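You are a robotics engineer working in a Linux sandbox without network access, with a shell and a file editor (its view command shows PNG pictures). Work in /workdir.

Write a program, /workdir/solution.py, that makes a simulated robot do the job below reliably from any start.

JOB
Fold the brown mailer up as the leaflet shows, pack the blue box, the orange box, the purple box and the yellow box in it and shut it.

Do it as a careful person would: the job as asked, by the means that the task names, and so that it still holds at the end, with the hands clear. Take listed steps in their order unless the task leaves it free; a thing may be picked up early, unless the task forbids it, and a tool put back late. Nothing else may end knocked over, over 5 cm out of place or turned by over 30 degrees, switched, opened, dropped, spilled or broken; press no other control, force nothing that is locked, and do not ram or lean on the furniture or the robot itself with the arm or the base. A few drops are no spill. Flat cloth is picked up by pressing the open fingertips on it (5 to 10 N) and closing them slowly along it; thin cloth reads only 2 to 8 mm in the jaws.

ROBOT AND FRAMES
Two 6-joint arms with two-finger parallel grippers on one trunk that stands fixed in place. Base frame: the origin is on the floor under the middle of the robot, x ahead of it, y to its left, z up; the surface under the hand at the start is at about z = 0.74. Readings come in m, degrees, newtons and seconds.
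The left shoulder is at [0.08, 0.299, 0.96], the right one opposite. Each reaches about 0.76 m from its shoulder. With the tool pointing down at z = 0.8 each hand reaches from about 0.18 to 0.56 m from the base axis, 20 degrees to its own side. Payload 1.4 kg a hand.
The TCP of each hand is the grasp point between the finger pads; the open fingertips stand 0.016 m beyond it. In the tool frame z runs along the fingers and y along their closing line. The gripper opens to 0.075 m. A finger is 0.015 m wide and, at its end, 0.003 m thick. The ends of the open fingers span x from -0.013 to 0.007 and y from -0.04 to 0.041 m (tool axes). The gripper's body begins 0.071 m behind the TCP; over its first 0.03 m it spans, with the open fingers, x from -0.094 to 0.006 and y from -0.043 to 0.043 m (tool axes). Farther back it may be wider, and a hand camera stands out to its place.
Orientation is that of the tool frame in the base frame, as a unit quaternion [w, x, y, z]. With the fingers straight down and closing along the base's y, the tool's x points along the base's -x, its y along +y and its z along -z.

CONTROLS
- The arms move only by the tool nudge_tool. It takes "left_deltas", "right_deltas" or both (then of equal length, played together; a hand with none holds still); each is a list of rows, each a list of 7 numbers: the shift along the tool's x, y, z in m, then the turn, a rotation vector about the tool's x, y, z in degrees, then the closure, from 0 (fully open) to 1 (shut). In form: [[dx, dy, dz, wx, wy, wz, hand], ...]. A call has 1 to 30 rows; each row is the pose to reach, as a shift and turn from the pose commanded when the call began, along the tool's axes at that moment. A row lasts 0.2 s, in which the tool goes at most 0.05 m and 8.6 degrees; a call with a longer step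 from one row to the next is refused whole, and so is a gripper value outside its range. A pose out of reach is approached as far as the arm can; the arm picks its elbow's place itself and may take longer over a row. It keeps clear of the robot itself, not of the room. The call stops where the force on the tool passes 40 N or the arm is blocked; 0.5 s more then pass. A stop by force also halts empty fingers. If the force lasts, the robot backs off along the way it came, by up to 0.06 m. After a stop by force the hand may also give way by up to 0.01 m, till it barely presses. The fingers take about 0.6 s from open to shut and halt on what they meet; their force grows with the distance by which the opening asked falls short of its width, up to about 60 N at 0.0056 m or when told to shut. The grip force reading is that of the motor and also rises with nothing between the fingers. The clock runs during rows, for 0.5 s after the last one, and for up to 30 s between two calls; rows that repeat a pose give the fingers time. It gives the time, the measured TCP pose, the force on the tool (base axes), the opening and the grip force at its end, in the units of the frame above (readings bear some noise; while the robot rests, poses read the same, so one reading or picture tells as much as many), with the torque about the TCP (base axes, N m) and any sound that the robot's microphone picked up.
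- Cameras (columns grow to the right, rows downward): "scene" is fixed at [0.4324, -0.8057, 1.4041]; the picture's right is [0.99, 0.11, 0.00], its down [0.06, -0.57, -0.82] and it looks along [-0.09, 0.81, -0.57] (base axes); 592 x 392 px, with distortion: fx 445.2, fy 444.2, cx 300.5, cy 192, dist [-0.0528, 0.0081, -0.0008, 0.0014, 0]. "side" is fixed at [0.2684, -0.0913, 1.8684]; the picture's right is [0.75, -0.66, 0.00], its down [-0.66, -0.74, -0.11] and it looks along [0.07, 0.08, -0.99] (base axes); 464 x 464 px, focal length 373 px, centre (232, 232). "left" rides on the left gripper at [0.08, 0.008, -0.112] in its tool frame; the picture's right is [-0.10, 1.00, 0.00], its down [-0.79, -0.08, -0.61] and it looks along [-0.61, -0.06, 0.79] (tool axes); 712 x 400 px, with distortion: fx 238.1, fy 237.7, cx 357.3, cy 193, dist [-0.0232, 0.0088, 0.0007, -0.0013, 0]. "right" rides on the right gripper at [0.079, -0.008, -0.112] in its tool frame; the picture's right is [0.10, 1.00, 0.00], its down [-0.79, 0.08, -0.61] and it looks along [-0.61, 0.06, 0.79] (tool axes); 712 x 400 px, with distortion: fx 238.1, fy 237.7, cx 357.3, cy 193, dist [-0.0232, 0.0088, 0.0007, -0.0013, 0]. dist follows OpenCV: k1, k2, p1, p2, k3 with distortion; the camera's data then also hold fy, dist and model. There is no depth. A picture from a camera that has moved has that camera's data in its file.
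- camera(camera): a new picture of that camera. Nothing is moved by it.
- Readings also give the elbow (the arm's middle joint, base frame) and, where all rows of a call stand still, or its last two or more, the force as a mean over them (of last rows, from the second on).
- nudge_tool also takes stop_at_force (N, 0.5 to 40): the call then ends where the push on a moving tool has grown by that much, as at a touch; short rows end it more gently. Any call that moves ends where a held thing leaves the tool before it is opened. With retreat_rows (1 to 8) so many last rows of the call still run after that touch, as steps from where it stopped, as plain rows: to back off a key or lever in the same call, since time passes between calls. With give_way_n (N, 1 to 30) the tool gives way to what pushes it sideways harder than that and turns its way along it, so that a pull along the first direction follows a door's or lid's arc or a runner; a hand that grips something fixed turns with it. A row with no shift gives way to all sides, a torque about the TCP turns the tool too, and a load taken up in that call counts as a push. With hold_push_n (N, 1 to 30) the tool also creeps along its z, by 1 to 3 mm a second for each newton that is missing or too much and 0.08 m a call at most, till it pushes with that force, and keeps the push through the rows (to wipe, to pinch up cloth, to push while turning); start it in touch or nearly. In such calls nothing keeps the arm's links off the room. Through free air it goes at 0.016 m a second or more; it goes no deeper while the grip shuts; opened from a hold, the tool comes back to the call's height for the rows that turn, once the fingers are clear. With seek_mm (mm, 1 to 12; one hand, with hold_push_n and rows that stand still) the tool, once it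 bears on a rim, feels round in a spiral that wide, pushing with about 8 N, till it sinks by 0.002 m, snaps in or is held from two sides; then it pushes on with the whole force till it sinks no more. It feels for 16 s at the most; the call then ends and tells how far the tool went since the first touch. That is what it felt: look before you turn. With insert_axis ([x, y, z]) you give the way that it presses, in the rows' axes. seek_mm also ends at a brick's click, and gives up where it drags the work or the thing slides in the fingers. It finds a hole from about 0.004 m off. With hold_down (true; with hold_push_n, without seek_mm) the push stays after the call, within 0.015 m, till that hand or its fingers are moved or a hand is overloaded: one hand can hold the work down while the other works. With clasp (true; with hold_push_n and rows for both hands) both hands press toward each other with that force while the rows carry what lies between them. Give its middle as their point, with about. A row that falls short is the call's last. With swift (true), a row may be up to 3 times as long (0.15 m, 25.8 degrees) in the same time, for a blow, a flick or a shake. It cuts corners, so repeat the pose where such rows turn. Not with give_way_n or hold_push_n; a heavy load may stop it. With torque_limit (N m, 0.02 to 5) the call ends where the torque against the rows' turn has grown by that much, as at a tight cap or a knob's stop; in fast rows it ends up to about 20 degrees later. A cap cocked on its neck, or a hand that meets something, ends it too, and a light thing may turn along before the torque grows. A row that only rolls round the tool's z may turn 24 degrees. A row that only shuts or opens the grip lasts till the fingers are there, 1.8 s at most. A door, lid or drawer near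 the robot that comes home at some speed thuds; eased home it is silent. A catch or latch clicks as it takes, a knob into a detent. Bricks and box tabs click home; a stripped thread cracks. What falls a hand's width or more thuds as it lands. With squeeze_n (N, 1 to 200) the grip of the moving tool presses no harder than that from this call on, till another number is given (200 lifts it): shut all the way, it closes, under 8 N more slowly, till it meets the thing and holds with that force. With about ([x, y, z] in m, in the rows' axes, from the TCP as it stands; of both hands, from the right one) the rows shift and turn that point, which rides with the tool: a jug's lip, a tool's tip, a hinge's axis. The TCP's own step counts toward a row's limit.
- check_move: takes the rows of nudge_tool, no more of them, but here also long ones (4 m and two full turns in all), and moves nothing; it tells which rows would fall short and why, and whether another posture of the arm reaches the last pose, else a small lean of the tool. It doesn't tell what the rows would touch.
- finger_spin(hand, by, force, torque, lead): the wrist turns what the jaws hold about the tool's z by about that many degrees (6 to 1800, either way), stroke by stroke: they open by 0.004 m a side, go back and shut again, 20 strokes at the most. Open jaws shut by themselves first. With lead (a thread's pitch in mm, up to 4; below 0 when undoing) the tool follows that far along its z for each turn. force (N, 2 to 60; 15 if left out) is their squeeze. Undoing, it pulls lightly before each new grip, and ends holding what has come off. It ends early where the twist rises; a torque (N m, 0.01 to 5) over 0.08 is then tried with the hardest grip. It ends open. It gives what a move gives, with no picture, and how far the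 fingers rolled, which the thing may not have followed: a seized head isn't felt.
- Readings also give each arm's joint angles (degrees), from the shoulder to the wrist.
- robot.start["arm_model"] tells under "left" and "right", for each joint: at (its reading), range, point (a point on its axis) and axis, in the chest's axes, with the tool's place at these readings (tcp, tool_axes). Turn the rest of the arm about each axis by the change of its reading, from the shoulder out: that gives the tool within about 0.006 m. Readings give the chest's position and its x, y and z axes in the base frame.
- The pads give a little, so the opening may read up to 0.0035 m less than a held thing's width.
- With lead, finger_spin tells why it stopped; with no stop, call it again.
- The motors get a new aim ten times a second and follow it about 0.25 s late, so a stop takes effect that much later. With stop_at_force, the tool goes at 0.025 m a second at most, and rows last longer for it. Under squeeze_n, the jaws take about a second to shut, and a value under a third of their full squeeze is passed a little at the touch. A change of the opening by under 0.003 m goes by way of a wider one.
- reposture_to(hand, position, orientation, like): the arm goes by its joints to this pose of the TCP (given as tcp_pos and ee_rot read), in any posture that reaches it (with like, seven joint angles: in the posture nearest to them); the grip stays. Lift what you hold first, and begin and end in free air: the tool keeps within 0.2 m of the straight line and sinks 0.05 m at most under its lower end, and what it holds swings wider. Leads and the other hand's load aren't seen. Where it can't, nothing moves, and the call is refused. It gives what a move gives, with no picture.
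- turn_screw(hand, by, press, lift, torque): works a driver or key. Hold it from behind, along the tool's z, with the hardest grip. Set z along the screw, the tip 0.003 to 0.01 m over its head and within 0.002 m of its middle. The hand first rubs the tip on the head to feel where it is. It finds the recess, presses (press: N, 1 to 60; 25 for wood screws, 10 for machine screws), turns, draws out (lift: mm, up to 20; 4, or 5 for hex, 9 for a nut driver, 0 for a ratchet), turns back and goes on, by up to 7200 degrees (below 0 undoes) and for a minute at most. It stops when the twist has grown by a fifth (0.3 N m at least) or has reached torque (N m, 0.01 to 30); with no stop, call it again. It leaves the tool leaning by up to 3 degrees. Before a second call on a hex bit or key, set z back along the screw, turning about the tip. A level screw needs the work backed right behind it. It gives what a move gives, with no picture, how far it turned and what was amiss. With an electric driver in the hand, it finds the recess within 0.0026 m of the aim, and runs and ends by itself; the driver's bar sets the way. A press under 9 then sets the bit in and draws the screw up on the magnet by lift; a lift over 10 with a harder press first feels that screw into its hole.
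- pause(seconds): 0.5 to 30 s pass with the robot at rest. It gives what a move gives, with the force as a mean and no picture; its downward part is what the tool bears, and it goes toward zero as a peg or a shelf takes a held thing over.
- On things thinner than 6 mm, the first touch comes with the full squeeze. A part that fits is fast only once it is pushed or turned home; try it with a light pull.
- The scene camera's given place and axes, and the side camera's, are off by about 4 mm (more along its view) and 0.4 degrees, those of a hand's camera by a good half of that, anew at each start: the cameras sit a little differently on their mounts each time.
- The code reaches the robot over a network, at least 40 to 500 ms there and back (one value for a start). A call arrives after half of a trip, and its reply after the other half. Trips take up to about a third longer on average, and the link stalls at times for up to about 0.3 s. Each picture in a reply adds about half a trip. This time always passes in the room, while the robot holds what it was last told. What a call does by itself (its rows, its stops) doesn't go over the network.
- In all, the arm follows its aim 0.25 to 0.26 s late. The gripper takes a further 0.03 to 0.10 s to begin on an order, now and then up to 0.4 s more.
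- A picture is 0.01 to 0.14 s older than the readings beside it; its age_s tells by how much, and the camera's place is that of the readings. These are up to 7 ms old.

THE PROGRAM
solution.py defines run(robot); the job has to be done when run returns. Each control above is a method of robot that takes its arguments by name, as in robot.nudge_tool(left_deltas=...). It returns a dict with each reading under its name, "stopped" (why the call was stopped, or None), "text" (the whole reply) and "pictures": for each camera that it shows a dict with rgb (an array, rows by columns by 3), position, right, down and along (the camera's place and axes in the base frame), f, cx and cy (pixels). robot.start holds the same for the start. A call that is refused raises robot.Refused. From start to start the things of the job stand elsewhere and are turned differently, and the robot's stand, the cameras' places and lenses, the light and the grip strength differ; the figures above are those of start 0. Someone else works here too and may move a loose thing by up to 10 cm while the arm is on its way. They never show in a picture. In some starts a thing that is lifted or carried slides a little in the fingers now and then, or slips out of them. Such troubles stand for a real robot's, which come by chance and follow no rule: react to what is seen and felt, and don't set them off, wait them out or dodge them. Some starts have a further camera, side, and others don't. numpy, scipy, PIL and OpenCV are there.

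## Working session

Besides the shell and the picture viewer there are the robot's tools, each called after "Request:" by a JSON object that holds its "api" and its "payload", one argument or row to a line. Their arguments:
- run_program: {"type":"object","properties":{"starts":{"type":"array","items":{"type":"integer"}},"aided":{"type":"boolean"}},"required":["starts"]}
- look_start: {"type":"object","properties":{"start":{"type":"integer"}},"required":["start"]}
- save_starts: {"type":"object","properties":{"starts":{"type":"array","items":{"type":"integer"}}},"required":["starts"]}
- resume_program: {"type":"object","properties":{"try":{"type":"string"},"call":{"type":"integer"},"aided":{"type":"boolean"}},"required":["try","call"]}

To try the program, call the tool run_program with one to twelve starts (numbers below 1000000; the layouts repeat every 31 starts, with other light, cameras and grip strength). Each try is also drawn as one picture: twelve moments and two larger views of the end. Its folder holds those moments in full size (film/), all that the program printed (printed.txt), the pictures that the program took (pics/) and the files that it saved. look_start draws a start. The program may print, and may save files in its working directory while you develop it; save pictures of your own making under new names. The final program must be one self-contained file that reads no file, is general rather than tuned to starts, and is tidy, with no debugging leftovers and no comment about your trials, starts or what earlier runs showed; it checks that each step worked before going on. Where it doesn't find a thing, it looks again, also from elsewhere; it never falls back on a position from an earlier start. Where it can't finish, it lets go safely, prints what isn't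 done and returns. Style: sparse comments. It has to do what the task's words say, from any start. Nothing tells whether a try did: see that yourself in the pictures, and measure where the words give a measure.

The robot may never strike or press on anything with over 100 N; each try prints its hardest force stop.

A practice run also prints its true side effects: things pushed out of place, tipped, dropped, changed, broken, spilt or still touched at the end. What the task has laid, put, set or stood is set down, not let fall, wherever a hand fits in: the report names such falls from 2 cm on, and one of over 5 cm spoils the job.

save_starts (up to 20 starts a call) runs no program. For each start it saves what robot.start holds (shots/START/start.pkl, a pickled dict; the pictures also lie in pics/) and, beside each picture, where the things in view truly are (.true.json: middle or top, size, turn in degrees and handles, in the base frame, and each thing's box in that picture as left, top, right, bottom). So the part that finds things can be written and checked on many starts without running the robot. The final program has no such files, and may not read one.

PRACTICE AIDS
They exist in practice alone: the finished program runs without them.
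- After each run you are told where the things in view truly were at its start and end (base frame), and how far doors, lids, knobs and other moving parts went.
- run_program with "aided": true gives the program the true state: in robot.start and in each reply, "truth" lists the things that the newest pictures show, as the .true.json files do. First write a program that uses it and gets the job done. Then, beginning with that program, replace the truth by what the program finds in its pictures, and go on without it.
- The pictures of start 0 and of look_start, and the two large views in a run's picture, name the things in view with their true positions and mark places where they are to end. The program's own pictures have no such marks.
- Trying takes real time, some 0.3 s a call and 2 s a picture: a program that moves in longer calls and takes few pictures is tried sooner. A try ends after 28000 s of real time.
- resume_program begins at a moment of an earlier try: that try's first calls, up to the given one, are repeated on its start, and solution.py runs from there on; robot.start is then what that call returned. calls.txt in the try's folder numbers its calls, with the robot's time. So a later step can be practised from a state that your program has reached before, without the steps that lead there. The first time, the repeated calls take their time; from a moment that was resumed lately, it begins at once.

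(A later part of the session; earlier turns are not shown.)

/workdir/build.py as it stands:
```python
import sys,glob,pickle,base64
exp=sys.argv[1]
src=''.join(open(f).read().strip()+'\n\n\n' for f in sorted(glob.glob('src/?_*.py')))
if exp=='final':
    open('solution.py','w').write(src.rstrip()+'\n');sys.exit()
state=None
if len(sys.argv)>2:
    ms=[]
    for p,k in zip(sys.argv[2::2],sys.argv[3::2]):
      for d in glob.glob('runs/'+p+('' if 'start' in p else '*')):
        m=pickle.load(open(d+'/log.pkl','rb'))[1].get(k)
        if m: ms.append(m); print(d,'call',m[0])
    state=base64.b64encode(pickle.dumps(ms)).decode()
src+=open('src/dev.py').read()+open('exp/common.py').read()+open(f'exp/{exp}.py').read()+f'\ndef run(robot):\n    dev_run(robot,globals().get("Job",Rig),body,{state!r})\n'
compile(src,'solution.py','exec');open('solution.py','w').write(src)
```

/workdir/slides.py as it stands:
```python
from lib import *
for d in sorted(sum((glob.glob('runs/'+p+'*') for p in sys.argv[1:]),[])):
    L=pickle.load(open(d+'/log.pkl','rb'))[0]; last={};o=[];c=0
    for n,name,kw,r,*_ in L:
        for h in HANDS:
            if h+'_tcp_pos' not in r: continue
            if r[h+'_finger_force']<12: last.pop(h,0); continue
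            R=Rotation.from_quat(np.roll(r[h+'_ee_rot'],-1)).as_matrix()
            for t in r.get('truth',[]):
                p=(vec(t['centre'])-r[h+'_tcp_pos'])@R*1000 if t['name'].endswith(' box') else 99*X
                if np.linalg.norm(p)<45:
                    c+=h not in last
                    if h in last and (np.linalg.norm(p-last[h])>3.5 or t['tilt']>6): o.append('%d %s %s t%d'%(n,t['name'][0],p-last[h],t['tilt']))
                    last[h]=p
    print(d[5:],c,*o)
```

```bash
cd /workdir && python3 slides.py 096 098 099 101 102 105 | awk 'NF>2' | cut -c1-200; grep -l 'slipped' runs/*/dev.txt runs/*/printed.txt | head; python3 build.py j3
```

```text
096_start0 8 62 y [-5.6 -2.6 -1.3] t1 75 p [-6.9  1.4  0.4] t1 489 p [7.2 5.1 1.7] t1 493 p [ 4.4 -0.6  1.5] t1 529 y [8.5 2.8 2.5] t1 533 y [ 4.1 -0.3  1.3] t0 538 p [ -6.2 -45.7  -1.1] t0 538 y [ 7.
096_start1 8 36 o [-2.   4.4  4.1] t1 434 o [-0.8 -3.9 -2.3] t1 438 o [-3.6 -1.1  2.5] t1 454 p [4.6 2.6 0.2] t1 478 b [-4.2 -0.8  3.9] t1 480 b [-1.7 -0.9  2.9] t2 494 y [ 5.1  1.1 -0.1] t0
096_start2 8 62 p [2.6 5.  1.7] t1 447 o [ 0.6 -3.8 -0.2] t1 472 p [-0.9  3.5 -0.2] t6 507 y [-0.3 -5.5 -0.8] t0
096_start3 8 62 o [1.4 5.1 1.1] t0 75 b [2.1 3.5 2.2] t1 462 o [-1.8 -5.1 -2.2] t0 466 o [-3.8 -1.4  2.9] t0 488 p [ 2.6 -2.3  0.9] t6 502 b [-2.4 -4.7 -1.6] t1 506 b [-4.1 -0.5  2.7] t1 510 o [ 5.6 3
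096_start5 8 36 b [-1.1 -4.5  0.8] t0 49 y [-4.2 -0.8  0.4] t1 75 o [-3.4 -2.1  0.3] t0 430 o [ 4.2 -1.6  0.6] t0 450 p [4.  1.3 0.1] t1 470 b [ 4.  -0.3  1.5] t0 490 y [ 5.1  0.4 -0.3] t0 499 p [ -7.
096_start6 8 49 b [ 2.9 -6.   1.3] t1 62 y [-1.5  3.2 -0.6] t1 75 o [-0.6 -3.9  1. ] t1 433 o [-0.   4.1 -0.8] t0 442 o [-0.5  0.  -0.2] t7 453 p [ 6.7 -0.5  1.2] t0 457 p [ 3.6 -3.6  2.4] t1 458 p [-
096_start8 7 36 o [-2.4 -3.6 -0.1] t0 49 b [-3.2  4.1 -2.8] t1 62 p [-0.6  6.3  1.7] t1 457 o [ 7.5 -1.4  0.9] t0 461 o [2.8 2.3 2.8] t1 477 p [ 5.6 -7.  -0.5] t0 481 p [ 3.5 -3.5 -0.4] t0 482 p [-1.8
096_start9 8 36 b [ 3.9 -4.2  2. ] t1 49 o [ 2.4 -2.6 -1. ] t1 432 o [-2.5  5.7 -2.1] t0 472 b [-2.9  5.4 -1.3] t0 501 p [ -6.5 -43.5  -1.9] t0 501 y [ 8.7 42.1  1.7] t1
098_start10 8 49 y [-2.7 -0.3  2.5] t1 62 b [-1.6 -5.1 -0.3] t1 503 o [4.8 5.  0.3] t0 526 p [ 2.6  2.2 -2.4] t1 530 p [-2.9 -1.   1.7] t0 531 p [-1.3  3.3 -0.7] t5 549 b [3.6 1.1 1.3] t1 572 y [ 3.5 
098_start11 6 36 o [-3.4  0.6 -3.2] t0 49 y [-3.   3.6  0.2] t1 62 p [-1.9  3.7  0.1] t1 501 o [4.4 1.5 0.3] t1 524 p [ 0.8 -3.3  1.5] t1 543 b [1.3 4.1 3.3] t0 547 b [4.4 2.5 0.5] t0
098_start12 8 62 y [-2.4 -2.7 -0.8] t1 465 p [2.5 3.8 2.1] t1 469 p [1.9 1.1 2.9] t1 511 y [2.4 6.2 2.3] t1
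098_start13 7 49 o [-0.6 -5.7 -0. ] t0 417 o [0.7 4.6 0.4] t1 422 o [-1.4 -3.3  0.4] t5 426 o [-0.4 -0.3 -0.2] t7 467 b [1.1 2.6 2.2] t0
098_start15 8 450 o [ 0.2 -0.5  0.4] t7 451 o [ 0.2  0.8 -0.2] t7 515 y [ 1.5 -2.2  2.3] t0
098_start17 7 463 b [4.5 0.4 0.8] t1
098_start18 9 36 y [-3.8  4.3  1.1] t1 49 p [-0.3  6.6 -1.1] t1 62 b [-1.  -3.7  1. ] t1 75 o [-3.4 -2.   1.9] t1 442 o [4.2 1.2 4.4] t1 446 o [1.1 3.1 3.1] t1 451 o [ 1.  -0.  -0.2] t7 465 p [ 7.6 -3
098_start19 8 36 p [-3.2  5.3 -0.6] t0 49 y [-3.6 -4.  -5.2] t2 75 o [-1.5 -2.   5. ] t1 447 o [ 3.9 -3.5 -1.9] t0 455 o [ 0.2 -0.2 -0.3] t7 456 o [ 0.5  0.3 -0.5] t7 470 p [ 6.1 -1.2  2.9] t0 474 p [
098_start21 8 39 p [-5.7 -2.9  0.3] t0 52 y [-3.5 -0.8  0.8] t1 65 b [-0.5 -4.3  0.7] t0 78 o [-1.3 -3.1  0.9] t1 457 o [-1.5 -2.9  2.8] t5 461 o [ 0.  -0.1  0.1] t7 475 p [-0.   6.8 -0.9] t0 498 b [3
098_start22 8 57 p [2.1 8.5 0.1] t2 70 o [2.1 3.3 3.3] t0 83 y [3.1 3.9 0.6] t1 450 o [-2.1 -2.6 -2.8] t1 454 o [-5.4 -2.7  2.6] t0 473 p [-0.8 -5.6  0.5] t0 477 p [ 1.3 -2.1  3.3] t1 496 b [-2.  -5.6
098_start24 8 75 b [ 0.1 -4.9  0.9] t0 430 o [-0.9  4.6 -0.2] t0
098_start25 8 52 b [0.9 4.8 4.5] t1 78 y [-3.1  2.9  1.1] t1 433 o [ 0.1 -4.8 -1.9] t1 437 o [-4.3  0.2  2.1] t1 441 o [-0.5 -0.  -0.2] t7 442 o [ 0.1 -0.5 -0.1] t7 479 b [-0.3 -4.7 -2. ] t0 483 b [-3
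099_start26 8 49 p [1.  4.3 0.8] t1 506 p [-0.4  0.4 -0.8] t7 507 p [ 0.6 -0.6  0.6] t7 545 y [ 1.5 -4.4 -0.8] t1
099_start27 8 36 o [-4.8  7.2  4.2] t1 83 b [-0.   4.9  3.2] t2 84 b [-3.4  0.9 -2.4] t0 96 y [-1.1  9.5 -0.3] t0 109 p [-5.9  8.2  0.3] t0 504 o [-2.5 -5.8 -0.5] t3 509 o [-4.8 -3.   3.3] t3 513 o [-
099_start29 3 36 p [-1.3 -3.9  0.9] t0
099_start35 4 36 o [-3.2 -1.7  0.5] t1 49 b [-3.1 -0.8  2.3] t1 62 p [-1.6  5.8  2.4] t1 75 y [-2.3  5.9 -0.9] t1
099_start38 8 49 b [-3.  -3.  -2.3] t1 75 o [  3.  -13.5  -1.8] t0 470 o [6.1 0.9 3.6] t1 475 o [6.2 4.6 2.6] t1 476 o [-1.5 -3.1  0.6] t5 494 p [ 0.8  1.1 -3.8] t0 499 p [-3.6  0.7  2.8] t0 518 b [8.
099_start42 7 36 o [-1.6  0.9 -3.8] t0 49 y [-0.2  3.5 -0.2] t1 62 p [-2.5  3.5  0.2] t1 446 o [4.  2.4 0.9] t1 470 p [ 1.4 -3.9  1.6] t0 474 p [ 0.1 -0.8 -0.6] t7 475 p [ 0.5  0.5 -0.1] t7 489 b [1.3
099_start45 7 44 b [ 0.7 -1.   3.6] t1 70 p [-6.5  3.3  2.6] t2 436 o [ 3.7  2.5 -1.2] t1 441 o [1.  1.7 3.4] t1 445 o [-0.4  0.4  0.5] t7 446 o [ 0.3  0.2 -0.6] t7 465 p [ 0.1 -2.3  2.6] t0 469 p [-0
099_start47 8 49 p [-4.8  4.2  0.1] t0 75 o [-0.4 -2.   6.1] t3 447 o [-0.1  0.5 -0.1] t7 448 o [-0.  -0.   0.5] t7 462 p [3.7 1.2 1.5] t1 486 b [ 1.6 -5.2  0.2] t0 491 b [-2.5 -2.9  2.9] t0 510 y [2.
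099_start51 8 49 y [ 2.7  2.1 -0.1] t10 50 y [-0.4 -0.7 -1.3] t11 51 y [ 0.7 -1.3  0.6] t11 62 p [-1.7  0.  -1.2] t15 63 p [-0.  -0.  -0.5] t16 64 p [ 1.4 -1.   1.1] t16 75 b [ -6.7 -11.8   3.1] t0 46
099_start54 8 36 b [-0.8 -5.4 -3. ] t0 49 o [-2.5  2.3 -7.2] t1 62 p [-0.4 -7.5 -0.1] t1 75 y [ 1.9 -6.5  1.2] t1 452 o [7.7 2.1 2.6] t1 457 o [5.9 3.5 1.5] t1 458 o [-1.5 -3.4  1.1] t4 476 p [-0.8  5
099_start59 8 504 o [-1.7 -3.2 -1.1] t5 575 y [-1.8 -0.5  5.2] t1
099_start61 8 36 b [-4.  -2.6  0.7] t0 49 o [ 0.5 -5.7  1.7] t0 486 o [ 2.5  5.5 -0.6] t0 520 p [0.6 1.  0.6] t7 534 b [ 2.   6.6 -1.4] t0 539 b [1.9 2.7 1.5] t1
101_start64 4 89 y [-0.   1.1  1. ] t7 90 y [-0.5  0.1 -0.9] t7 91 y [ 0.2 -0.6 -0.4] t7 121 p [1.4 5.1 1.1] t4
101_start69 8 59 b [-2.4 -4.1 -2.6] t0 75 y [ 1.5 -3.6 -0.4] t2 87 o [  3.2 -13.   -0.3] t2 520 o [5.8 2.4 3.8] t1 526 o [5.4 4.1 1.4] t1 527 o [-0.9 -3.3  1.6] t5 547 p [-0.7  2.2 -3.1] t0 553 p [-3.
101_start71 8 45 b [ 3.7 -5.   1.4] t1 482 o [-1.9  5.4 -1.5] t0 492 o [-0.1  0.7  0.3] t7 493 o [ 0.3 -0.7  0. ] t7 536 b [-1.9  7.2 -1.1] t0
101_start72 8 73 b [-2.1 -4.1  1.1] t1 500 o [ 4.3  2.8 -0. ] t0 527 p [ 3.4  0.3 -3. ] t0 554 b [3.5 3.1 1.5] t0 581 y [ 2.1  1.6 -2.5] t0
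101_start73 7 45 o [-2.4  0.7 -3.5] t1 59 y [-1.8  3.3 -0.3] t1 495 o [3.9 2.4 0.2] t1 496 o [-1.1 -3.3  0.8] t6 499 o [ 0.5  1.1 -0.2] t7 500 o [-0.4 -0.8  0.5] t7 526 p [ 2.2 -3.4  2. ] t1 547 b [2.
101_start74 8 59 b [-3.  -3.2  2.7] t3 73 y [-3.2 -2.1 -1.9] t1 525 o [3.2 0.8 1.6] t1 526 o [-2.7 -2.4 -0.9] t5 546 p [2.4 3.6 2.5] t1 600 y [3.3 4.8 1.9] t1
101_start75 3 59 o [-0.5 -5.2  0.2] t1
101_start76 7 59 y [-0.2  3.6  1.1] t1 73 p [-5.6  3.9  1.4] t1 475 o [ 3.1  1.8 -0.3] t1 481 o [0.9 2.  3.2] t1 485 o [ 0.1 -0.5 -0.4] t7 486 o [0.5 0.5 0.4] t7 529 b [0.3 4.1 2.4] t1 535 b [0.3 2.6 
102_start64 8 87 p [0.8 4.5 1.3] t1 490 o [ 1.4 -3.6 -0.6] t1 517 p [-0.4 -4.3 -1. ] t0 524 p [-1.9  3.7  0.7] t6 527 p [ 0.4 -0.7 -0.5] t7 528 p [-1.  -0.1 -0.5] t7 571 y [-0.6 -3.9 -1.6] t1
102_start74 8 59 b [-2.5 -3.2  0.2] t1 73 y [-2.5 -2.9 -1.3] t1 514 o [0.3 0.6 0.5] t7 530 p [2.5 3.8 2.1] t0 537 p [-0.6  3.1  2.1] t5 540 p [ 0.8 -0.1  0.2] t7 541 p [ 0.1 -0.  -0.3] t7 584 y [1.1 5
102_start75 7 59 o [-2.2 -3.3  0.4] t1 492 o [ 0.4  4.1 -0.5] t1 502 o [ 0.   1.2 -0.5] t7 503 o [ 0.3 -0.2  0.3] t7 527 p [ 1.9 -2.9  0.6] t6 546 b [-1.4  4.4  1.5] t1
102_start77 8 73 y [-2.4  2.6 -0.6] t2 87 p [-3.5 -1.5 -3.4] t1 553 o [-0.2  0.1 -0.1] t7 554 o [0.5 0.6 0.6] t7 597 b [1.2 1.2 3.3] t1
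102_start78 8 45 b [-1.7  2.7  1.5] t1 59 p [-5.2  3.4  0.6] t2 87 o [-1.1 -1.8  5.5] t1 492 o [ 1.  -4.6 -1.7] t1 519 p [3.7 0.7 1.7] t0 546 b [ 1.6 -3.6 -0.9] t0 552 b [-2.1 -2.6  1.8] t0 573 y [1.7
102_start79 7 73 b [-4.3 -2.   0.7] t1 486 o [ 0.4  0.1 -0.2] t7 487 o [-0.8  0.8 -0.2] t7
102_start80 8 45 y [-4.4  3.7  0.8] t0 59 p [ 0.4  4.8 -0.7] t1 73 b [ 0.  -4.1  1. ] t1 87 o [-3.4 -1.1  1.9] t1 521 o [ 4.6  2.6 -0.5] t0 531 o [ 0.1 -0.8 -0.8] t7 532 o [-0.1  0.   0.6] t7 548 p [ 
102_start81 8 45 p [-3.2  4.   2. ] t2 59 y [-3.4 -3.7 -5.7] t1 91 o [-2.2 -2.3  5.7] t1 509 o [ 2.5 -5.3 -2. ] t1 520 o [ 0.4 -0.4 -0.2] t7 536 p [ 6.3 -1.4  2.6] t0 542 p [ 4.3 -1.9  1.1] t0 563 b [
102_start82 8 77 p [-1.8  0.9 -0.2] t20 78 p [-0.5 -0.1 -1.2] t20 79 p [ 0.8 -0.1  0.3] t21 91 b [ -6.  -11.3   3.4] t1 509 o [ 5.3  9.3 -0.6] t0 515 o [3.3 3.7 1.2] t1 516 o [-2.3 -3.   0.9] t5 520 o
102_start83 8 45 p [-5.6 -3.3  1.2] t0 59 y [-3.9  0.2  1. ] t2 87 o [-2.2 -2.9 -0.3] t1 482 o [ 3.3  2.4 -0. ] t0 492 o [-0.5 -0.1  0.1] t7 493 o [ 0.9  0.5 -0.2] t7 509 p [-0.4  6.5 -0.3] t0 563 y [
102_start84 8 63 p [1.4 8.5 0.3] t1 77 o [1.8 2.1 2.7] t1 91 y [2.5 5.7 2. ] t3 513 o [-2.6 -4.3 -1.8] t0 519 o [-6.  -2.4  3.2] t0 540 p [-0.2 -5.2 -0.4] t0 547 p [-1.1  3.5 -0.4] t6 567 b [-2.9 -6.1
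102_start85 4 45 b [-2.9 -5.5 -2.4] t0 59 o [-0.9  0.9 -7.6] t2 73 p [-0.3 -6.3  0.6] t0 87 y [ 1.9 -6.8  1.8] t1
105_start86 8 59 p [-1.  -0.3  4.4] t2 87 b [ 0.3 -5.9  3.6] t3 494 o [-0.9  3.8 -0.6] t0 500 o [0.9 1.8 3.5] t2 504 o [-0.  -0.1  0.1] t7 505 o [ 0.2  0.7 -0.3] t7 521 p [-1.7  2.6  3.3] t2
105_start87 8 59 b [1.2 4.6 2.2] t0 87 y [-2.2  2.9  0.9] t1 486 o [ 0.1 -4.2 -2.3] t1 492 o [-4.2 -0.5  2.2] t1 540 b [-0.5 -5.  -2.2] t0 546 b [-5.2  0.   2.1] t0 577 p [-14.1 -42.4  -0.7] t0 577 y 
105_start88 8 67 p [1.1 5.9 1.3] t1 95 o [ 1.7 -1.2  1. ] t11 96 o [ 0.1  0.4 -0.5] t11 97 o [ 0.3  0.6 -0.2] t11 546 p [ 2. -3. -0.] t0 552 p [ 1.3 -2.6  4.8] t2 600 y [ 2.3 -5.2  0.1] t0
105_start89 8 45 o [-4.8  7.   4.1] t1 59 b [0.9 4.1 4.1] t3 60 b [-7.   1.1 -3.8] t0 77 y [-0.2 10.2  0.5] t0 91 p [-3.9  7.2 -0.5] t0 521 o [-2.8 -7.1 -2.8] t0 527 o [-5.  -1.4  2.3] t0 548 p [ 2.9 
105_start90 8 59 p [-2.1 -1.1  3.3] t1 596 o [ 0.6  0.6 -0.3] t7 597 o [-0.4 -0.1  0.1] t7
105_start91 8 45 p [-3.5 -2.8  0.1] t0 498 o [ 5.   1.6 -0.6] t0 504 o [1.9 3.  0.8] t0 505 o [-1.7 -3.4  0.8] t5 525 p [-2.1  5.8 -0.4] t0 531 p [-3.7  3.4  3.9] t1 552 b [ 3.7  0.5 -0.5] t0 579 y [-
105_start92 8 45 b [-2.  -3.8  0.4] t0 59 o [ 0.9 -6.3  1.8] t1 609 o [ 2.7  6.4 -0.9] t1 615 o [ 1.3  3.6 -0.4] t1 663 b [ 3.2  6.2 -1. ] t0 669 b [2.  2.8 1.2] t0
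105_start93 8 73 y [-6.4 -2.5 -3.4] t1 87 p [-7.3  0.8 -0.6] t1 551 p [5.7 5.4 2.2] t0 557 p [ 5.1 -1.2  1.1] t1 558 p [-1.7  3.2  0.8] t6 605 y [7.8 3.8 3.1] t1 611 y [ 4.5 -0.6  0.7] t0 615 p [ -8.5
105_start94 8 59 o [-1.9  3.7  3.8] t1 73 p [ 1.5  4.  -0.3] t2 507 o [-0.3 -3.9 -3.9] t0 513 o [-3.6 -1.4  3.4] t1 518 o [ 0.3 -0.3 -0.3] t7 534 p [ 3.7  1.5 -0.2] t0 561 b [ 0.5 -2.5 -2.9] t0 567 b 
105_start95 8 87 p [1.6 4.3 0.9] t1 517 o [ 0.2 -3.8  0.2] t1 544 p [-1.1 -3.5 -0.7] t1 554 p [ 0.  -1.1  0.6] t7 555 p [-0.1  0.8 -0.4] t7 598 y [-0.4 -3.7 -2.1] t0
105_start96 8 83 o [2.8 5.4 1.4] t2 97 b [2.2 3.4 2. ] t1 510 o [-0.9 -4.1 -2.2] t0 516 o [-5.3 -1.3  3.2] t0 564 b [-1.9 -2.5 -1.7] t1 570 b [-4.9 -0.8  3.3] t0
105_start97 8 45 o [-2.8 -1.6  1.4] t1 59 b [-3.9 -1.   1.3] t1 73 p [-0.9  9.1  0.1] t1 87 y [-2.8  6.7 -1. ] t1 506 o [ 4.4  0.4 -0.1] t0 512 o [1.  2.6 2.2] t0 513 o [-2.  -3.5 -0. ] t6 516 o [-0.4
```

Request:
{"api": "run_program", "payload": {
  "starts": [92,90,123,121,100,101,102,103,104,105],
  "aided": true
}}

```text
start 92: the program ran to its end; ended at 1395 s after 689 calls; force stops 0; side effects: none; picture: runs/108_start92/film.png
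truly, at the start (base frame, m): brown mailer middle [0.451, 0.077, 0.741], turned 94.0 degrees; blue box middle [0.452, 0.384, 0.757], turned -136.0 degrees; brown mailer inside top [0.447, 0.076, 0.743], turned 94.0 degrees; orange box middle [0.295, 0.353, 0.754], turned -57.0 degrees; purple box middle [0.413, -0.301, 0.754], turned -93.0 degrees; yellow box middle [0.273, -0.14, 0.751], turned -2.0 degrees; brown mailer left lid wing middle [0.291, -0.047, 0.741], turned to 0.0 degrees (shut 90.0, open 0.0); brown mailer right inner wall middle [0.438, 0.268, 0.741], turned to 0.0 degrees (shut 90.0, open 0.0); brown mailer right wall top middle [0.44, 0.238, 0.741], turned to 0.0 degrees (shut 90.0, open 0.0); brown mailer right back ear middle [0.36, 0.195, 0.741], turned to 0.0 degrees (shut 90.0, open 0.0); brown mailer left back ear middle [0.377, -0.053, 0.741], turned to 0.0 degrees (shut 90.0, open 0.0); brown mailer lid middle [0.285, 0.065, 0.741], turned to -0.0 degrees (shut 90.0, open 0.0); brown mailer right outer wall middle [0.442, 0.207, 0.741], turned to -0.0 degrees (shut 90.0, open 0.0); brown mailer tuck flap middle [0.206, 0.06, 0.741], turned to -0.0 degrees (shut 90.0, open 0.0); brown mailer right lid wing middle [0.276, 0.177, 0.741], turned to 0.0 degrees (shut 90.0, open 0.0); brown mailer back wall middle [0.367, 0.071, 0.741], turned to -0.0 degrees (shut 90.0, open 0.0)
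truly, at the end (base frame, m): brown mailer middle [0.409, -0.001, 0.741], turned -91.0 degrees; blue box middle [0.392, 0.029, 0.76], turned 89.0 degrees; brown mailer inside top [0.413, -0.001, 0.743], turned -91.0 degrees; orange box middle [0.435, 0.037, 0.757], turned -89.0 degrees; purple box middle [0.434, -0.039, 0.757], turned -92.0 degrees; brown mailer left wall top middle [0.41, 0.1, 0.796], turned to 91.8 degrees (shut 90.0, open 0.0); brown mailer right wall top middle [0.408, -0.101, 0.796], turned to 92.0 degrees (shut 90.0, open 0.0); brown mailer left outer wall middle [0.41, 0.103, 0.769], turned to 89.5 degrees (shut 90.0, open 0.0); brown mailer right outer wall middle [0.408, -0.104, 0.769], turned to 89.5 degrees (shut 90.0, open 0.0); brown mailer left lid wing middle [0.41, 0.092, 0.774], turned to 89.2 degrees (shut 90.0, open 0.0); brown mailer left inner wall middle [0.41, 0.096, 0.769], turned to 87.4 degrees (shut 90.0, open 0.0); brown mailer right lid wing middle [0.408, -0.093, 0.774], turned to 89.3 degrees (shut 90.0, open 0.0); brown mailer right inner wall middle [0.408, -0.097, 0.769], turned to 87.2 degrees (shut 90.0, open 0.0); brown mailer lid middle [0.409, -0.001, 0.794], turned to 91.0 degrees (shut 90.0, open 0.0); brown mailer front wall middle [0.352, 0.0, 0.769], turned to 89.0 degrees (shut 90.0, open 0.0); brown mailer tuck flap middle [0.355, 0.0, 0.768], turned to 88.6 degrees (shut 90.0, open 0.0)
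truly, parts that move: brown mailer left lid wing turns from 90 (shut) to 0 (open) degrees: 0 at the start, 0 to 164.9 on the way, 89.2 at the end; brown mailer right inner wall turns from 90 (shut) to 0 (open) degrees: 0 at the start, -3.4 to 111.3 on the way, 87.2 at the end; brown mailer right wall top turns from 90 (shut) to 0 (open) degrees: 0 at the start, 0 to 101.2 on the way, 92 at the end; brown mailer right back ear turns from 90 (shut) to 0 (open) degrees: 0 at the start, -78.8 to 144.8 on the way, 89.5 at the end; brown mailer left back ear turns from 90 (shut) to 0 (open) degrees: 0 at the start, -78.8 to 149.9 on the way, 89.5 at the end; brown mailer lid turns from 90 (shut) to 0 (open) degrees: -0 at the start, -49.6 to 91.1 on the way, 91 at the end; brown mailer right outer wall turns from 90 (shut) to 0 (open) degrees: -0 at the start, -0.1 to 90.4 on the way, 89.5 at the end; brown mailer tuck flap turns from 90 (shut) to 0 (open) degrees: -0 at the start, -1.4 to 125.8 on the way, 88.6 at the end

start 90: the program ran to its end; ended at 1423 s after 676 calls; force stops 0; side effects: none; picture: runs/108_start90/film.png
truly, at the start (base frame, m): brown mailer middle [0.378, -0.059, 0.741], turned 149.0 degrees; blue box middle [0.323, 0.246, 0.757], turned -15.0 degrees; brown mailer inside top [0.376, -0.062, 0.743], turned 149.0 degrees; orange box middle [0.459, 0.124, 0.754], turned 152.0 degrees; purple box middle [0.545, -0.36, 0.754], turned 120.0 degrees; yellow box middle [0.244, -0.381, 0.751], turned -63.0 degrees; brown mailer left lid wing middle [0.388, -0.26, 0.741], turned to 0.0 degrees (shut 90.0, open 0.0); brown mailer lid middle [0.292, -0.201, 0.741], turned to -0.0 degrees (shut 90.0, open 0.0); brown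 mailer tuck flap middle [0.252, -0.269, 0.741], turned to -0.0 degrees (shut 90.0, open 0.0); brown mailer back wall middle [0.335, -0.131, 0.741], turned to -0.0 degrees (shut 90.0, open 0.0); brown mailer left back ear middle [0.442, -0.194, 0.741], turned to 0.0 degrees (shut 90.0, open 0.0); brown mailer right wall top middle [0.239, 0.025, 0.741], turned to 0.0 degrees (shut 90.0, open 0.0); brown mailer right front ear middle [0.313, 0.077, 0.741], turned to -0.0 degrees (shut 90.0, open 0.0); brown mailer right outer wall middle [0.265, 0.009, 0.741], turned to -0.0 degrees (shut 90.0, open 0.0); brown mailer right inner wall middle [0.213, 0.04, 0.741], turned to 0.0 degrees (shut 90.0, open 0.0); brown mailer right lid wing middle [0.196, -0.145, 0.741], turned to 0.0 degrees (shut 90.0, open 0.0)
truly, at the end (base frame, m): brown mailer middle [0.405, 0.001, 0.741], turned -92.0 degrees; blue box middle [0.386, 0.036, 0.76], turned -92.0 degrees; brown mailer inside top [0.409, 0.001, 0.743], turned -92.0 degrees; orange box middle [0.43, 0.04, 0.757], turned 88.0 degrees; purple box middle [0.427, -0.04, 0.757], turned 88.0 degrees; yellow box middle [0.38, -0.049, 0.754], turned -92.0 degrees; brown mailer right wall top middle [0.401, -0.099, 0.796], turned to 93.2 degrees (shut 90.0, open 0.0); brown mailer left wall top middle [0.409, 0.101, 0.796], turned to 92.5 degrees (shut 90.0, open 0.0); brown mailer right outer wall middle [0.4, -0.103, 0.769], turned to 89.5 degrees (shut 90.0, open 0.0); brown mailer left outer wall middle [0.409, 0.104, 0.769], turned to 89.5 degrees (shut 90.0, open 0.0); brown mailer right lid wing middle [0.401, -0.092, 0.774], turned to 88.8 degrees (shut 90.0, open 0.0); brown mailer right inner wall middle [0.401,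 -0.096, 0.769], turned to 86.0 degrees (shut 90.0, open 0.0); brown mailer left lid wing middle [0.408, 0.093, 0.774], turned to 88.9 degrees (shut 90.0, open 0.0); brown mailer left inner wall middle [0.409, 0.097, 0.769], turned to 86.7 degrees (shut 90.0, open 0.0); brown mailer lid middle [0.405, 0.001, 0.794], turned to 91.0 degrees (shut 90.0, open 0.0); brown mailer front wall middle [0.348, 0.003, 0.769], turned to 89.0 degrees (shut 90.0, open 0.0)
truly, parts that move: brown mailer left lid wing turns from 90 (shut) to 0 (open) degrees: 0 at the start, 0 to 164.5 on the way, 88.9 at the end; brown mailer lid turns from 90 (shut) to 0 (open) degrees: -0 at the start, -48.8 to 91.1 on the way, 91 at the end; brown mailer tuck flap turns from 90 (shut) to 0 (open) degrees: -0 at the start, -1 to 125.1 on the way, 88.6 at the end; brown mailer back wall turns from 90 (shut) to 0 (open) degrees: -0 at the start, -0.1 to 162.6 on the way, 91.4 at the end; brown mailer left back ear turns from 90 (shut) to 0 (open) degrees: 0 at the start, -78.8 to 153.3 on the way, 89.5 at the end; brown mailer right wall top turns from 90 (shut) to 0 (open) degrees: 0 at the start, 0 to 99.3 on the way, 93.2 at the end; brown mailer right front ear turns from 90 (shut) to 0 (open) degrees: -0 at the start, -78.9 to 152.4 on the way, 89.5 at the end; brown mailer right outer wall turns from 90 (shut) to 0 (open) degrees: -0 at the start, -0.1 to 90.5 on the way, 89.5 at the end

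start 123: the program ran to its end; ended at 1610 s after 741 calls; force stops 0; side effects: none; picture: runs/108_start123/film.png
truly, at the start (base frame, m): brown mailer middle [0.451, 0.077, 0.741], turned 94.0 degrees; blue box middle [0.452, 0.384, 0.757], turned -136.0 degrees; brown mailer inside top [0.447, 0.076, 0.743], turned 94.0 degrees; orange box middle [0.295, 0.353, 0.754], turned -57.0 degrees; purple box middle [0.413, -0.301, 0.754], turned -93.0 degrees; yellow box middle [0.273, -0.14, 0.751], turned -2.0 degrees; brown mailer right back ear middle [0.36, 0.195, 0.741], turned to 0.0 degrees (shut 90.0, open 0.0); brown mailer left lid wing middle [0.291, -0.047, 0.741], turned to 0.0 degrees (shut 90.0, open 0.0); brown mailer left back ear middle [0.377, -0.053, 0.741], turned to 0.0 degrees (shut 90.0, open 0.0); brown mailer right lid wing middle [0.276, 0.177, 0.741], turned to 0.0 degrees (shut 90.0, open 0.0); brown mailer right outer wall middle [0.442, 0.207, 0.741], turned to -0.0 degrees (shut 90.0, open 0.0); brown mailer right wall top middle [0.44, 0.238, 0.741], turned to 0.0 degrees (shut 90.0, open 0.0); brown mailer right inner wall middle [0.438, 0.268, 0.741], turned to 0.0 degrees (shut 90.0, open 0.0); brown mailer back wall middle [0.367, 0.071, 0.741], turned to -0.0 degrees (shut 90.0, open 0.0); brown mailer left outer wall middle [0.46, -0.054, 0.741], turned to -0.0 degrees (shut 90.0, open 0.0); brown mailer left wall top middle [0.462, -0.085, 0.741], turned to 0.0 degrees (shut 90.0, open 0.0)
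truly, at the end (base frame, m): brown mailer middle [0.41, -0.001, 0.741], turned -92.0 degrees; blue box middle [0.392, 0.031, 0.76], turned 88.0 degrees; brown mailer inside top [0.414, -0.001, 0.743], turned -92.0 degrees; orange box middle [0.434, 0.036, 0.757], turned -90.0 degrees; purple box middle [0.432, -0.038, 0.757], turned -95.0 degrees; brown mailer left wall top middle [0.413, 0.099, 0.796], turned to 91.8 degrees (shut 90.0, open 0.0); brown mailer right wall top middle [0.407, -0.101, 0.796], turned to 92.2 degrees (shut 90.0, open 0.0); brown mailer left outer wall middle [0.413, 0.103, 0.769], turned to 89.5 degrees (shut 90.0, open 0.0); brown mailer right outer wall middle [0.407, -0.104, 0.769], turned to 89.5 degrees (shut 90.0, open 0.0); brown mailer left lid wing middle [0.412, 0.091, 0.774], turned to 90.3 degrees (shut 90.0, open 0.0); brown mailer left inner wall middle [0.413, 0.095, 0.769], turned to 87.4 degrees (shut 90.0, open 0.0); brown mailer right lid wing middle [0.407, -0.093, 0.774], turned to 88.9 degrees (shut 90.0, open 0.0); brown mailer right inner wall middle [0.407, -0.097, 0.769], turned to 87.0 degrees (shut 90.0, open 0.0); brown mailer lid middle [0.41, -0.001, 0.794], turned to 91.0 degrees (shut 90.0, open 0.0); brown mailer front wall middle [0.353, 0.001, 0.769], turned to 89.0 degrees (shut 90.0, open 0.0); brown mailer tuck flap middle [0.356, 0.0, 0.768], turned to 88.6 degrees (shut 90.0, open 0.0)
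truly, parts that move: brown mailer right back ear turns from 90 (shut) to 0 (open) degrees: 0 at the start, -78.8 to 147.9 on the way, 89.5 at the end; brown mailer left lid wing turns from 90 (shut) to 0 (open) degrees: 0 at the start, -0.1 to 164.8 on the way, 90.3 at the end; brown mailer left back ear turns from 90 (shut) to 0 (open) degrees: 0 at the start, -78.8 to 148.8 on the way, 89.5 at the end; brown mailer right lid wing turns from 90 (shut) to 0 (open) degrees: 0 at the start, -0.1 to 163.3 on the way, 88.9 at the end; brown mailer right outer wall turns from 90 (shut) to 0 (open) degrees: -0 at the start, -0.1 to 90.4 on the way, 89.5 at the end; brown mailer right wall top turns from 90 (shut) to 0 (open) degrees: 0 at the start, 0 to 101.8 on the way, 92.2 at the end; brown mailer right inner wall turns from 90 (shut) to 0 (open) degrees: 0 at the start, -3.3 to 110.4 on the way, 87 at the end; brown mailer back wall turns from 90 (shut) to 0 (open) degrees: -0 at the start, -0 to 162.6 on the way, 91.4 at the end

start 121: the program ran to its end; ended at 1365 s after 685 calls; force stops 0; side effects: none; picture: runs/108_start121/film.png
truly, at the start (base frame, m): brown mailer middle [0.378, -0.059, 0.741], turned 149.0 degrees; blue box middle [0.323, 0.246, 0.757], turned -15.0 degrees; brown mailer inside top [0.376, -0.062, 0.743], turned 149.0 degrees; orange box middle [0.459, 0.124, 0.754], turned 152.0 degrees; purple box middle [0.545, -0.36, 0.754], turned 120.0 degrees; yellow box middle [0.244, -0.381, 0.751], turned -63.0 degrees; brown mailer right front ear middle [0.313, 0.077, 0.741], turned to -0.0 degrees (shut 90.0, open 0.0); brown mailer right outer wall middle [0.265, 0.009, 0.741], turned to -0.0 degrees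 (shut 90.0, open 0.0); brown mailer right wall top middle [0.239, 0.025, 0.741], turned to 0.0 degrees (shut 90.0, open 0.0); brown mailer right inner wall middle [0.213, 0.04, 0.741], turned to 0.0 degrees (shut 90.0, open 0.0); brown mailer front wall middle [0.421, 0.013, 0.741], turned to 0.0 degrees (shut 90.0, open 0.0); brown mailer lid middle [0.292, -0.201, 0.741], turned to -0.0 degrees (shut 90.0, open 0.0); brown mailer tuck flap middle [0.252, -0.269, 0.741], turned to -0.0 degrees (shut 90.0, open 0.0); brown mailer left lid wing middle [0.388, -0.26, 0.741], turned to 0.0 degrees (shut 90.0, open 0.0); brown mailer right back ear middle [0.228, -0.065, 0.741], turned to 0.0 degrees (shut 90.0, open 0.0); brown mailer back wall middle [0.335, -0.131, 0.741], turned to -0.0 degrees (shut 90.0, open 0.0)
truly, at the end (base frame, m): brown mailer middle [0.402, 0.004, 0.741], turned -90.0 degrees; blue box middle [0.386, 0.039, 0.76], turned -90.0 degrees; brown mailer inside top [0.406, 0.004, 0.743], turned -90.0 degrees; orange box middle [0.428, 0.042, 0.757], turned 92.0 degrees; purple box middle [0.43, -0.034, 0.757], turned 90.0 degrees; yellow box middle [0.383, -0.049, 0.754], turned -90.0 degrees; brown mailer left wall top middle [0.402, 0.105, 0.796], turned to 93.6 degrees (shut 90.0, open 0.0); brown mailer right wall top middle [0.403, -0.096, 0.796], turned to 92.8 degrees (shut 90.0, open 0.0); brown mailer left outer wall middle [0.402, 0.108, 0.769], turned to 89.5 degrees (shut 90.0, open 0.0); brown mailer left lid wing middle [0.402, 0.097, 0.774], turned to 88.9 degrees (shut 90.0, open 0.0); brown mailer left inner wall middle [0.402, 0.101, 0.769], turned to 85.7 degrees (shut 90.0, open 0.0); brown mailer right outer wall middle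 [0.403, -0.099, 0.769], turned to 89.5 degrees (shut 90.0, open 0.0); brown mailer right lid wing middle [0.403, -0.088, 0.774], turned to 88.9 degrees (shut 90.0, open 0.0); brown mailer right inner wall middle [0.403, -0.092, 0.769], turned to 86.5 degrees (shut 90.0, open 0.0); brown mailer lid middle [0.402, 0.004, 0.794], turned to 91.0 degrees (shut 90.0, open 0.0); brown mailer front wall middle [0.345, 0.004, 0.769], turned to 89.0 degrees (shut 90.0, open 0.0)
truly, parts that move: brown mailer right front ear turns from 90 (shut) to 0 (open) degrees: -0 at the start, -78.9 to 147.2 on the way, 89.5 at the end; brown mailer right outer wall turns from 90 (shut) to 0 (open) degrees: -0 at the start, -2 to 90.4 on the way, 89.5 at the end; brown mailer right wall top turns from 90 (shut) to 0 (open) degrees: 0 at the start, 0 to 100 on the way, 92.8 at the end; brown mailer right inner wall turns from 90 (shut) to 0 (open) degrees: 0 at the start, -2.5 to 110.6 on the way, 86.5 at the end; brown mailer front wall turns from 90 (shut) to 0 (open) degrees: 0 at the start, -0.3 to 161.5 on the way, 89 at the end; brown mailer lid turns from 90 (shut) to 0 (open) degrees: -0 at the start, -48.8 to 91.1 on the way, 91 at the end; brown mailer tuck flap turns from 90 (shut) to 0 (open) degrees: -0 at the start, -1.7 to 125.2 on the way, 88.6 at the end; brown mailer left lid wing turns from 90 (shut) to 0 (open) degrees: 0 at the start, -0.1 to 163.4 on the way, 88.9 at the end

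start 100: the program ran to its end; ended at 1289 s after 644 calls; force stops 0; side effects: none; picture: runs/108_start100/film.png
truly, at the start (base frame, m): brown mailer middle [0.419, -0.109, 0.741], turned -35.0 degrees; blue box middle [0.484, 0.28, 0.757], turned -108.0 degrees; brown mailer inside top [0.421, -0.106, 0.743], turned -35.0 degrees; orange box middle [0.323, 0.123, 0.754], turned -156.0 degrees; purple box middle [0.393, -0.367, 0.754], turned -44.0 degrees; yellow box middle [0.335, -0.277, 0.751], turned 162.0 degrees; brown mailer left back ear middle [0.363, 0.03, 0.741], turned to 0.0 degrees (shut 90.0, open 0.0); brown mailer left lid wing middle [0.422, 0.093, 0.741], turned to 0.0 degrees (shut 90.0, open 0.0); brown mailer left inner wall middle [0.261, 0.001, 0.741], turned to 0.0 degrees (shut 90.0, open 0.0); brown mailer left wall top middle [0.286, -0.017, 0.741], turned to 0.0 degrees (shut 90.0, open 0.0); brown mailer left outer wall middle [0.311, -0.034, 0.741], turned to -0.0 degrees (shut 90.0, open 0.0); brown mailer back wall middle [0.467, -0.04, 0.741], turned to -0.0 degrees (shut 90.0, open 0.0); brown mailer lid middle [0.513, 0.028, 0.741], turned to -0.0 degrees (shut 90.0, open 0.0); brown mailer left front ear middle [0.269, -0.106, 0.741], turned to -0.0 degrees (shut 90.0, open 0.0); brown mailer front wall middle [0.371, -0.178, 0.741], turned to 0.0 degrees (shut 90.0, open 0.0); brown mailer tuck flap middle [0.558, 0.093, 0.741], turned to -0.0 degrees (shut 90.0, open 0.0)
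truly, at the end (base frame, m): brown mailer middle [0.407, -0.004, 0.741], turned -92.0 degrees; blue box middle [0.387, 0.026, 0.76], turned -92.0 degrees; brown mailer inside top [0.411, -0.004, 0.743], turned -92.0 degrees; orange box middle [0.434, 0.034, 0.757], turned 91.0 degrees; purple box middle [0.43, -0.043, 0.757], turned 89.0 degrees; brown mailer left wall top middle [0.41, 0.097, 0.796], turned to 91.6 degrees (shut 90.0, open 0.0); brown mailer right wall top middle [0.404, -0.104, 0.796], turned to 92.5 degrees (shut 90.0, open 0.0); brown mailer left outer wall middle [0.41, 0.1, 0.769], turned to 89.5 degrees (shut 90.0, open 0.0); brown mailer right outer wall middle [0.404, -0.107, 0.769], turned to 89.5 degrees (shut 90.0, open 0.0); brown mailer left lid wing middle [0.409, 0.089, 0.774], turned to 88.9 degrees (shut 90.0, open 0.0); brown mailer right lid wing middle [0.404, -0.096, 0.774], turned to 88.9 degrees (shut 90.0, open 0.0); brown mailer left inner wall middle [0.409, 0.093, 0.769], turned to 87.7 degrees (shut 90.0, open 0.0); brown mailer right inner wall middle [0.404, -0.1, 0.769], turned to 86.7 degrees (shut 90.0, open 0.0); brown mailer lid middle [0.407, -0.004, 0.794], turned to 91.0 degrees (shut 90.0, open 0.0); brown mailer front wall middle [0.35, -0.002, 0.769], turned to 89.0 degrees (shut 90.0, open 0.0); brown mailer tuck flap middle [0.353, -0.002, 0.768], turned to 88.6 degrees (shut 90.0, open 0.0)
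truly, parts that move: brown mailer left back ear turns from 90 (shut) to 0 (open) degrees: 0 at the start, -78.4 to 152.9 on the way, 89.5 at the end; brown mailer left lid wing turns from 90 (shut) to 0 (open) degrees: 0 at the start, -0.1 to 163.4 on the way, 88.9 at the end; brown mailer left inner wall turns from 90 (shut) to 0 (open) degrees: 0 at the start, -3.9 to 107.1 on the way, 87.7 at the end; brown mailer left wall top turns from 90 (shut) to 0 (open) degrees: 0 at the start, 0 to 99.2 on the way, 91.6 at the end; brown mailer left outer wall turns from 90 (shut) to 0 (open) degrees: -0 at the start, -0.8 to 90.5 on the way, 89.5 at the end; brown mailer back wall turns from 90 (shut) to 0 (open) degrees: -0 at the start, -0 to 162.3 on the way, 91.4 at the end; brown mailer lid turns from 90 (shut) to 0 (open) degrees: -0 at the start, -47.9 to 91.1 on the way, 91 at the end; brown mailer left front ear turns from 90 (shut) to 0 (open) degrees: -0 at the start, -78.9 to 148.9 on the way, 89.5 at the end

start 101: the program ran to its end; ended at 1402 s after 641 calls; force stops 0; side effects: none; picture: runs/108_start101/film.png
truly, at the start (base frame, m): brown mailer middle [0.461, 0.014, 0.741], turned -58.0 degrees; blue box middle [0.61, 0.316, 0.757], turned 64.0 degrees; brown mailer inside top [0.464, 0.017, 0.743], turned -58.0 degrees; orange box middle [0.43, 0.379, 0.754], turned 144.0 degrees; purple box middle [0.487, -0.268, 0.754], turned 41.0 degrees; yellow box middle [0.464, -0.439, 0.751], turned 135.0 degrees; brown mailer right front ear middle [0.457, -0.135, 0.741], turned to -0.0 degrees (shut 90.0, open 0.0); brown mailer left front ear middle [0.324, 0.076, 0.741], turned to -0.0 degrees (shut 90.0, open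 0.0); brown mailer front wall middle [0.39, -0.03, 0.741], turned to 0.0 degrees (shut 90.0, open 0.0); brown mailer left wall top middle [0.375, 0.152, 0.741], turned to 0.0 degrees (shut 90.0, open 0.0); brown mailer left inner wall middle [0.359, 0.177, 0.741], turned to 0.0 degrees (shut 90.0, open 0.0); brown mailer left outer wall middle [0.391, 0.126, 0.741], turned to -0.0 degrees (shut 90.0, open 0.0); brown mailer right outer wall middle [0.53, -0.097, 0.741], turned to -0.0 degrees (shut 90.0, open 0.0); brown mailer right wall top middle [0.546, -0.123, 0.741], turned to 0.0 degrees (shut 90.0, open 0.0); brown mailer right inner wall middle [0.563, -0.149, 0.741], turned to 0.0 degrees (shut 90.0, open 0.0); brown mailer left back ear middle [0.465, 0.164, 0.741], turned to 0.0 degrees (shut 90.0, open 0.0)
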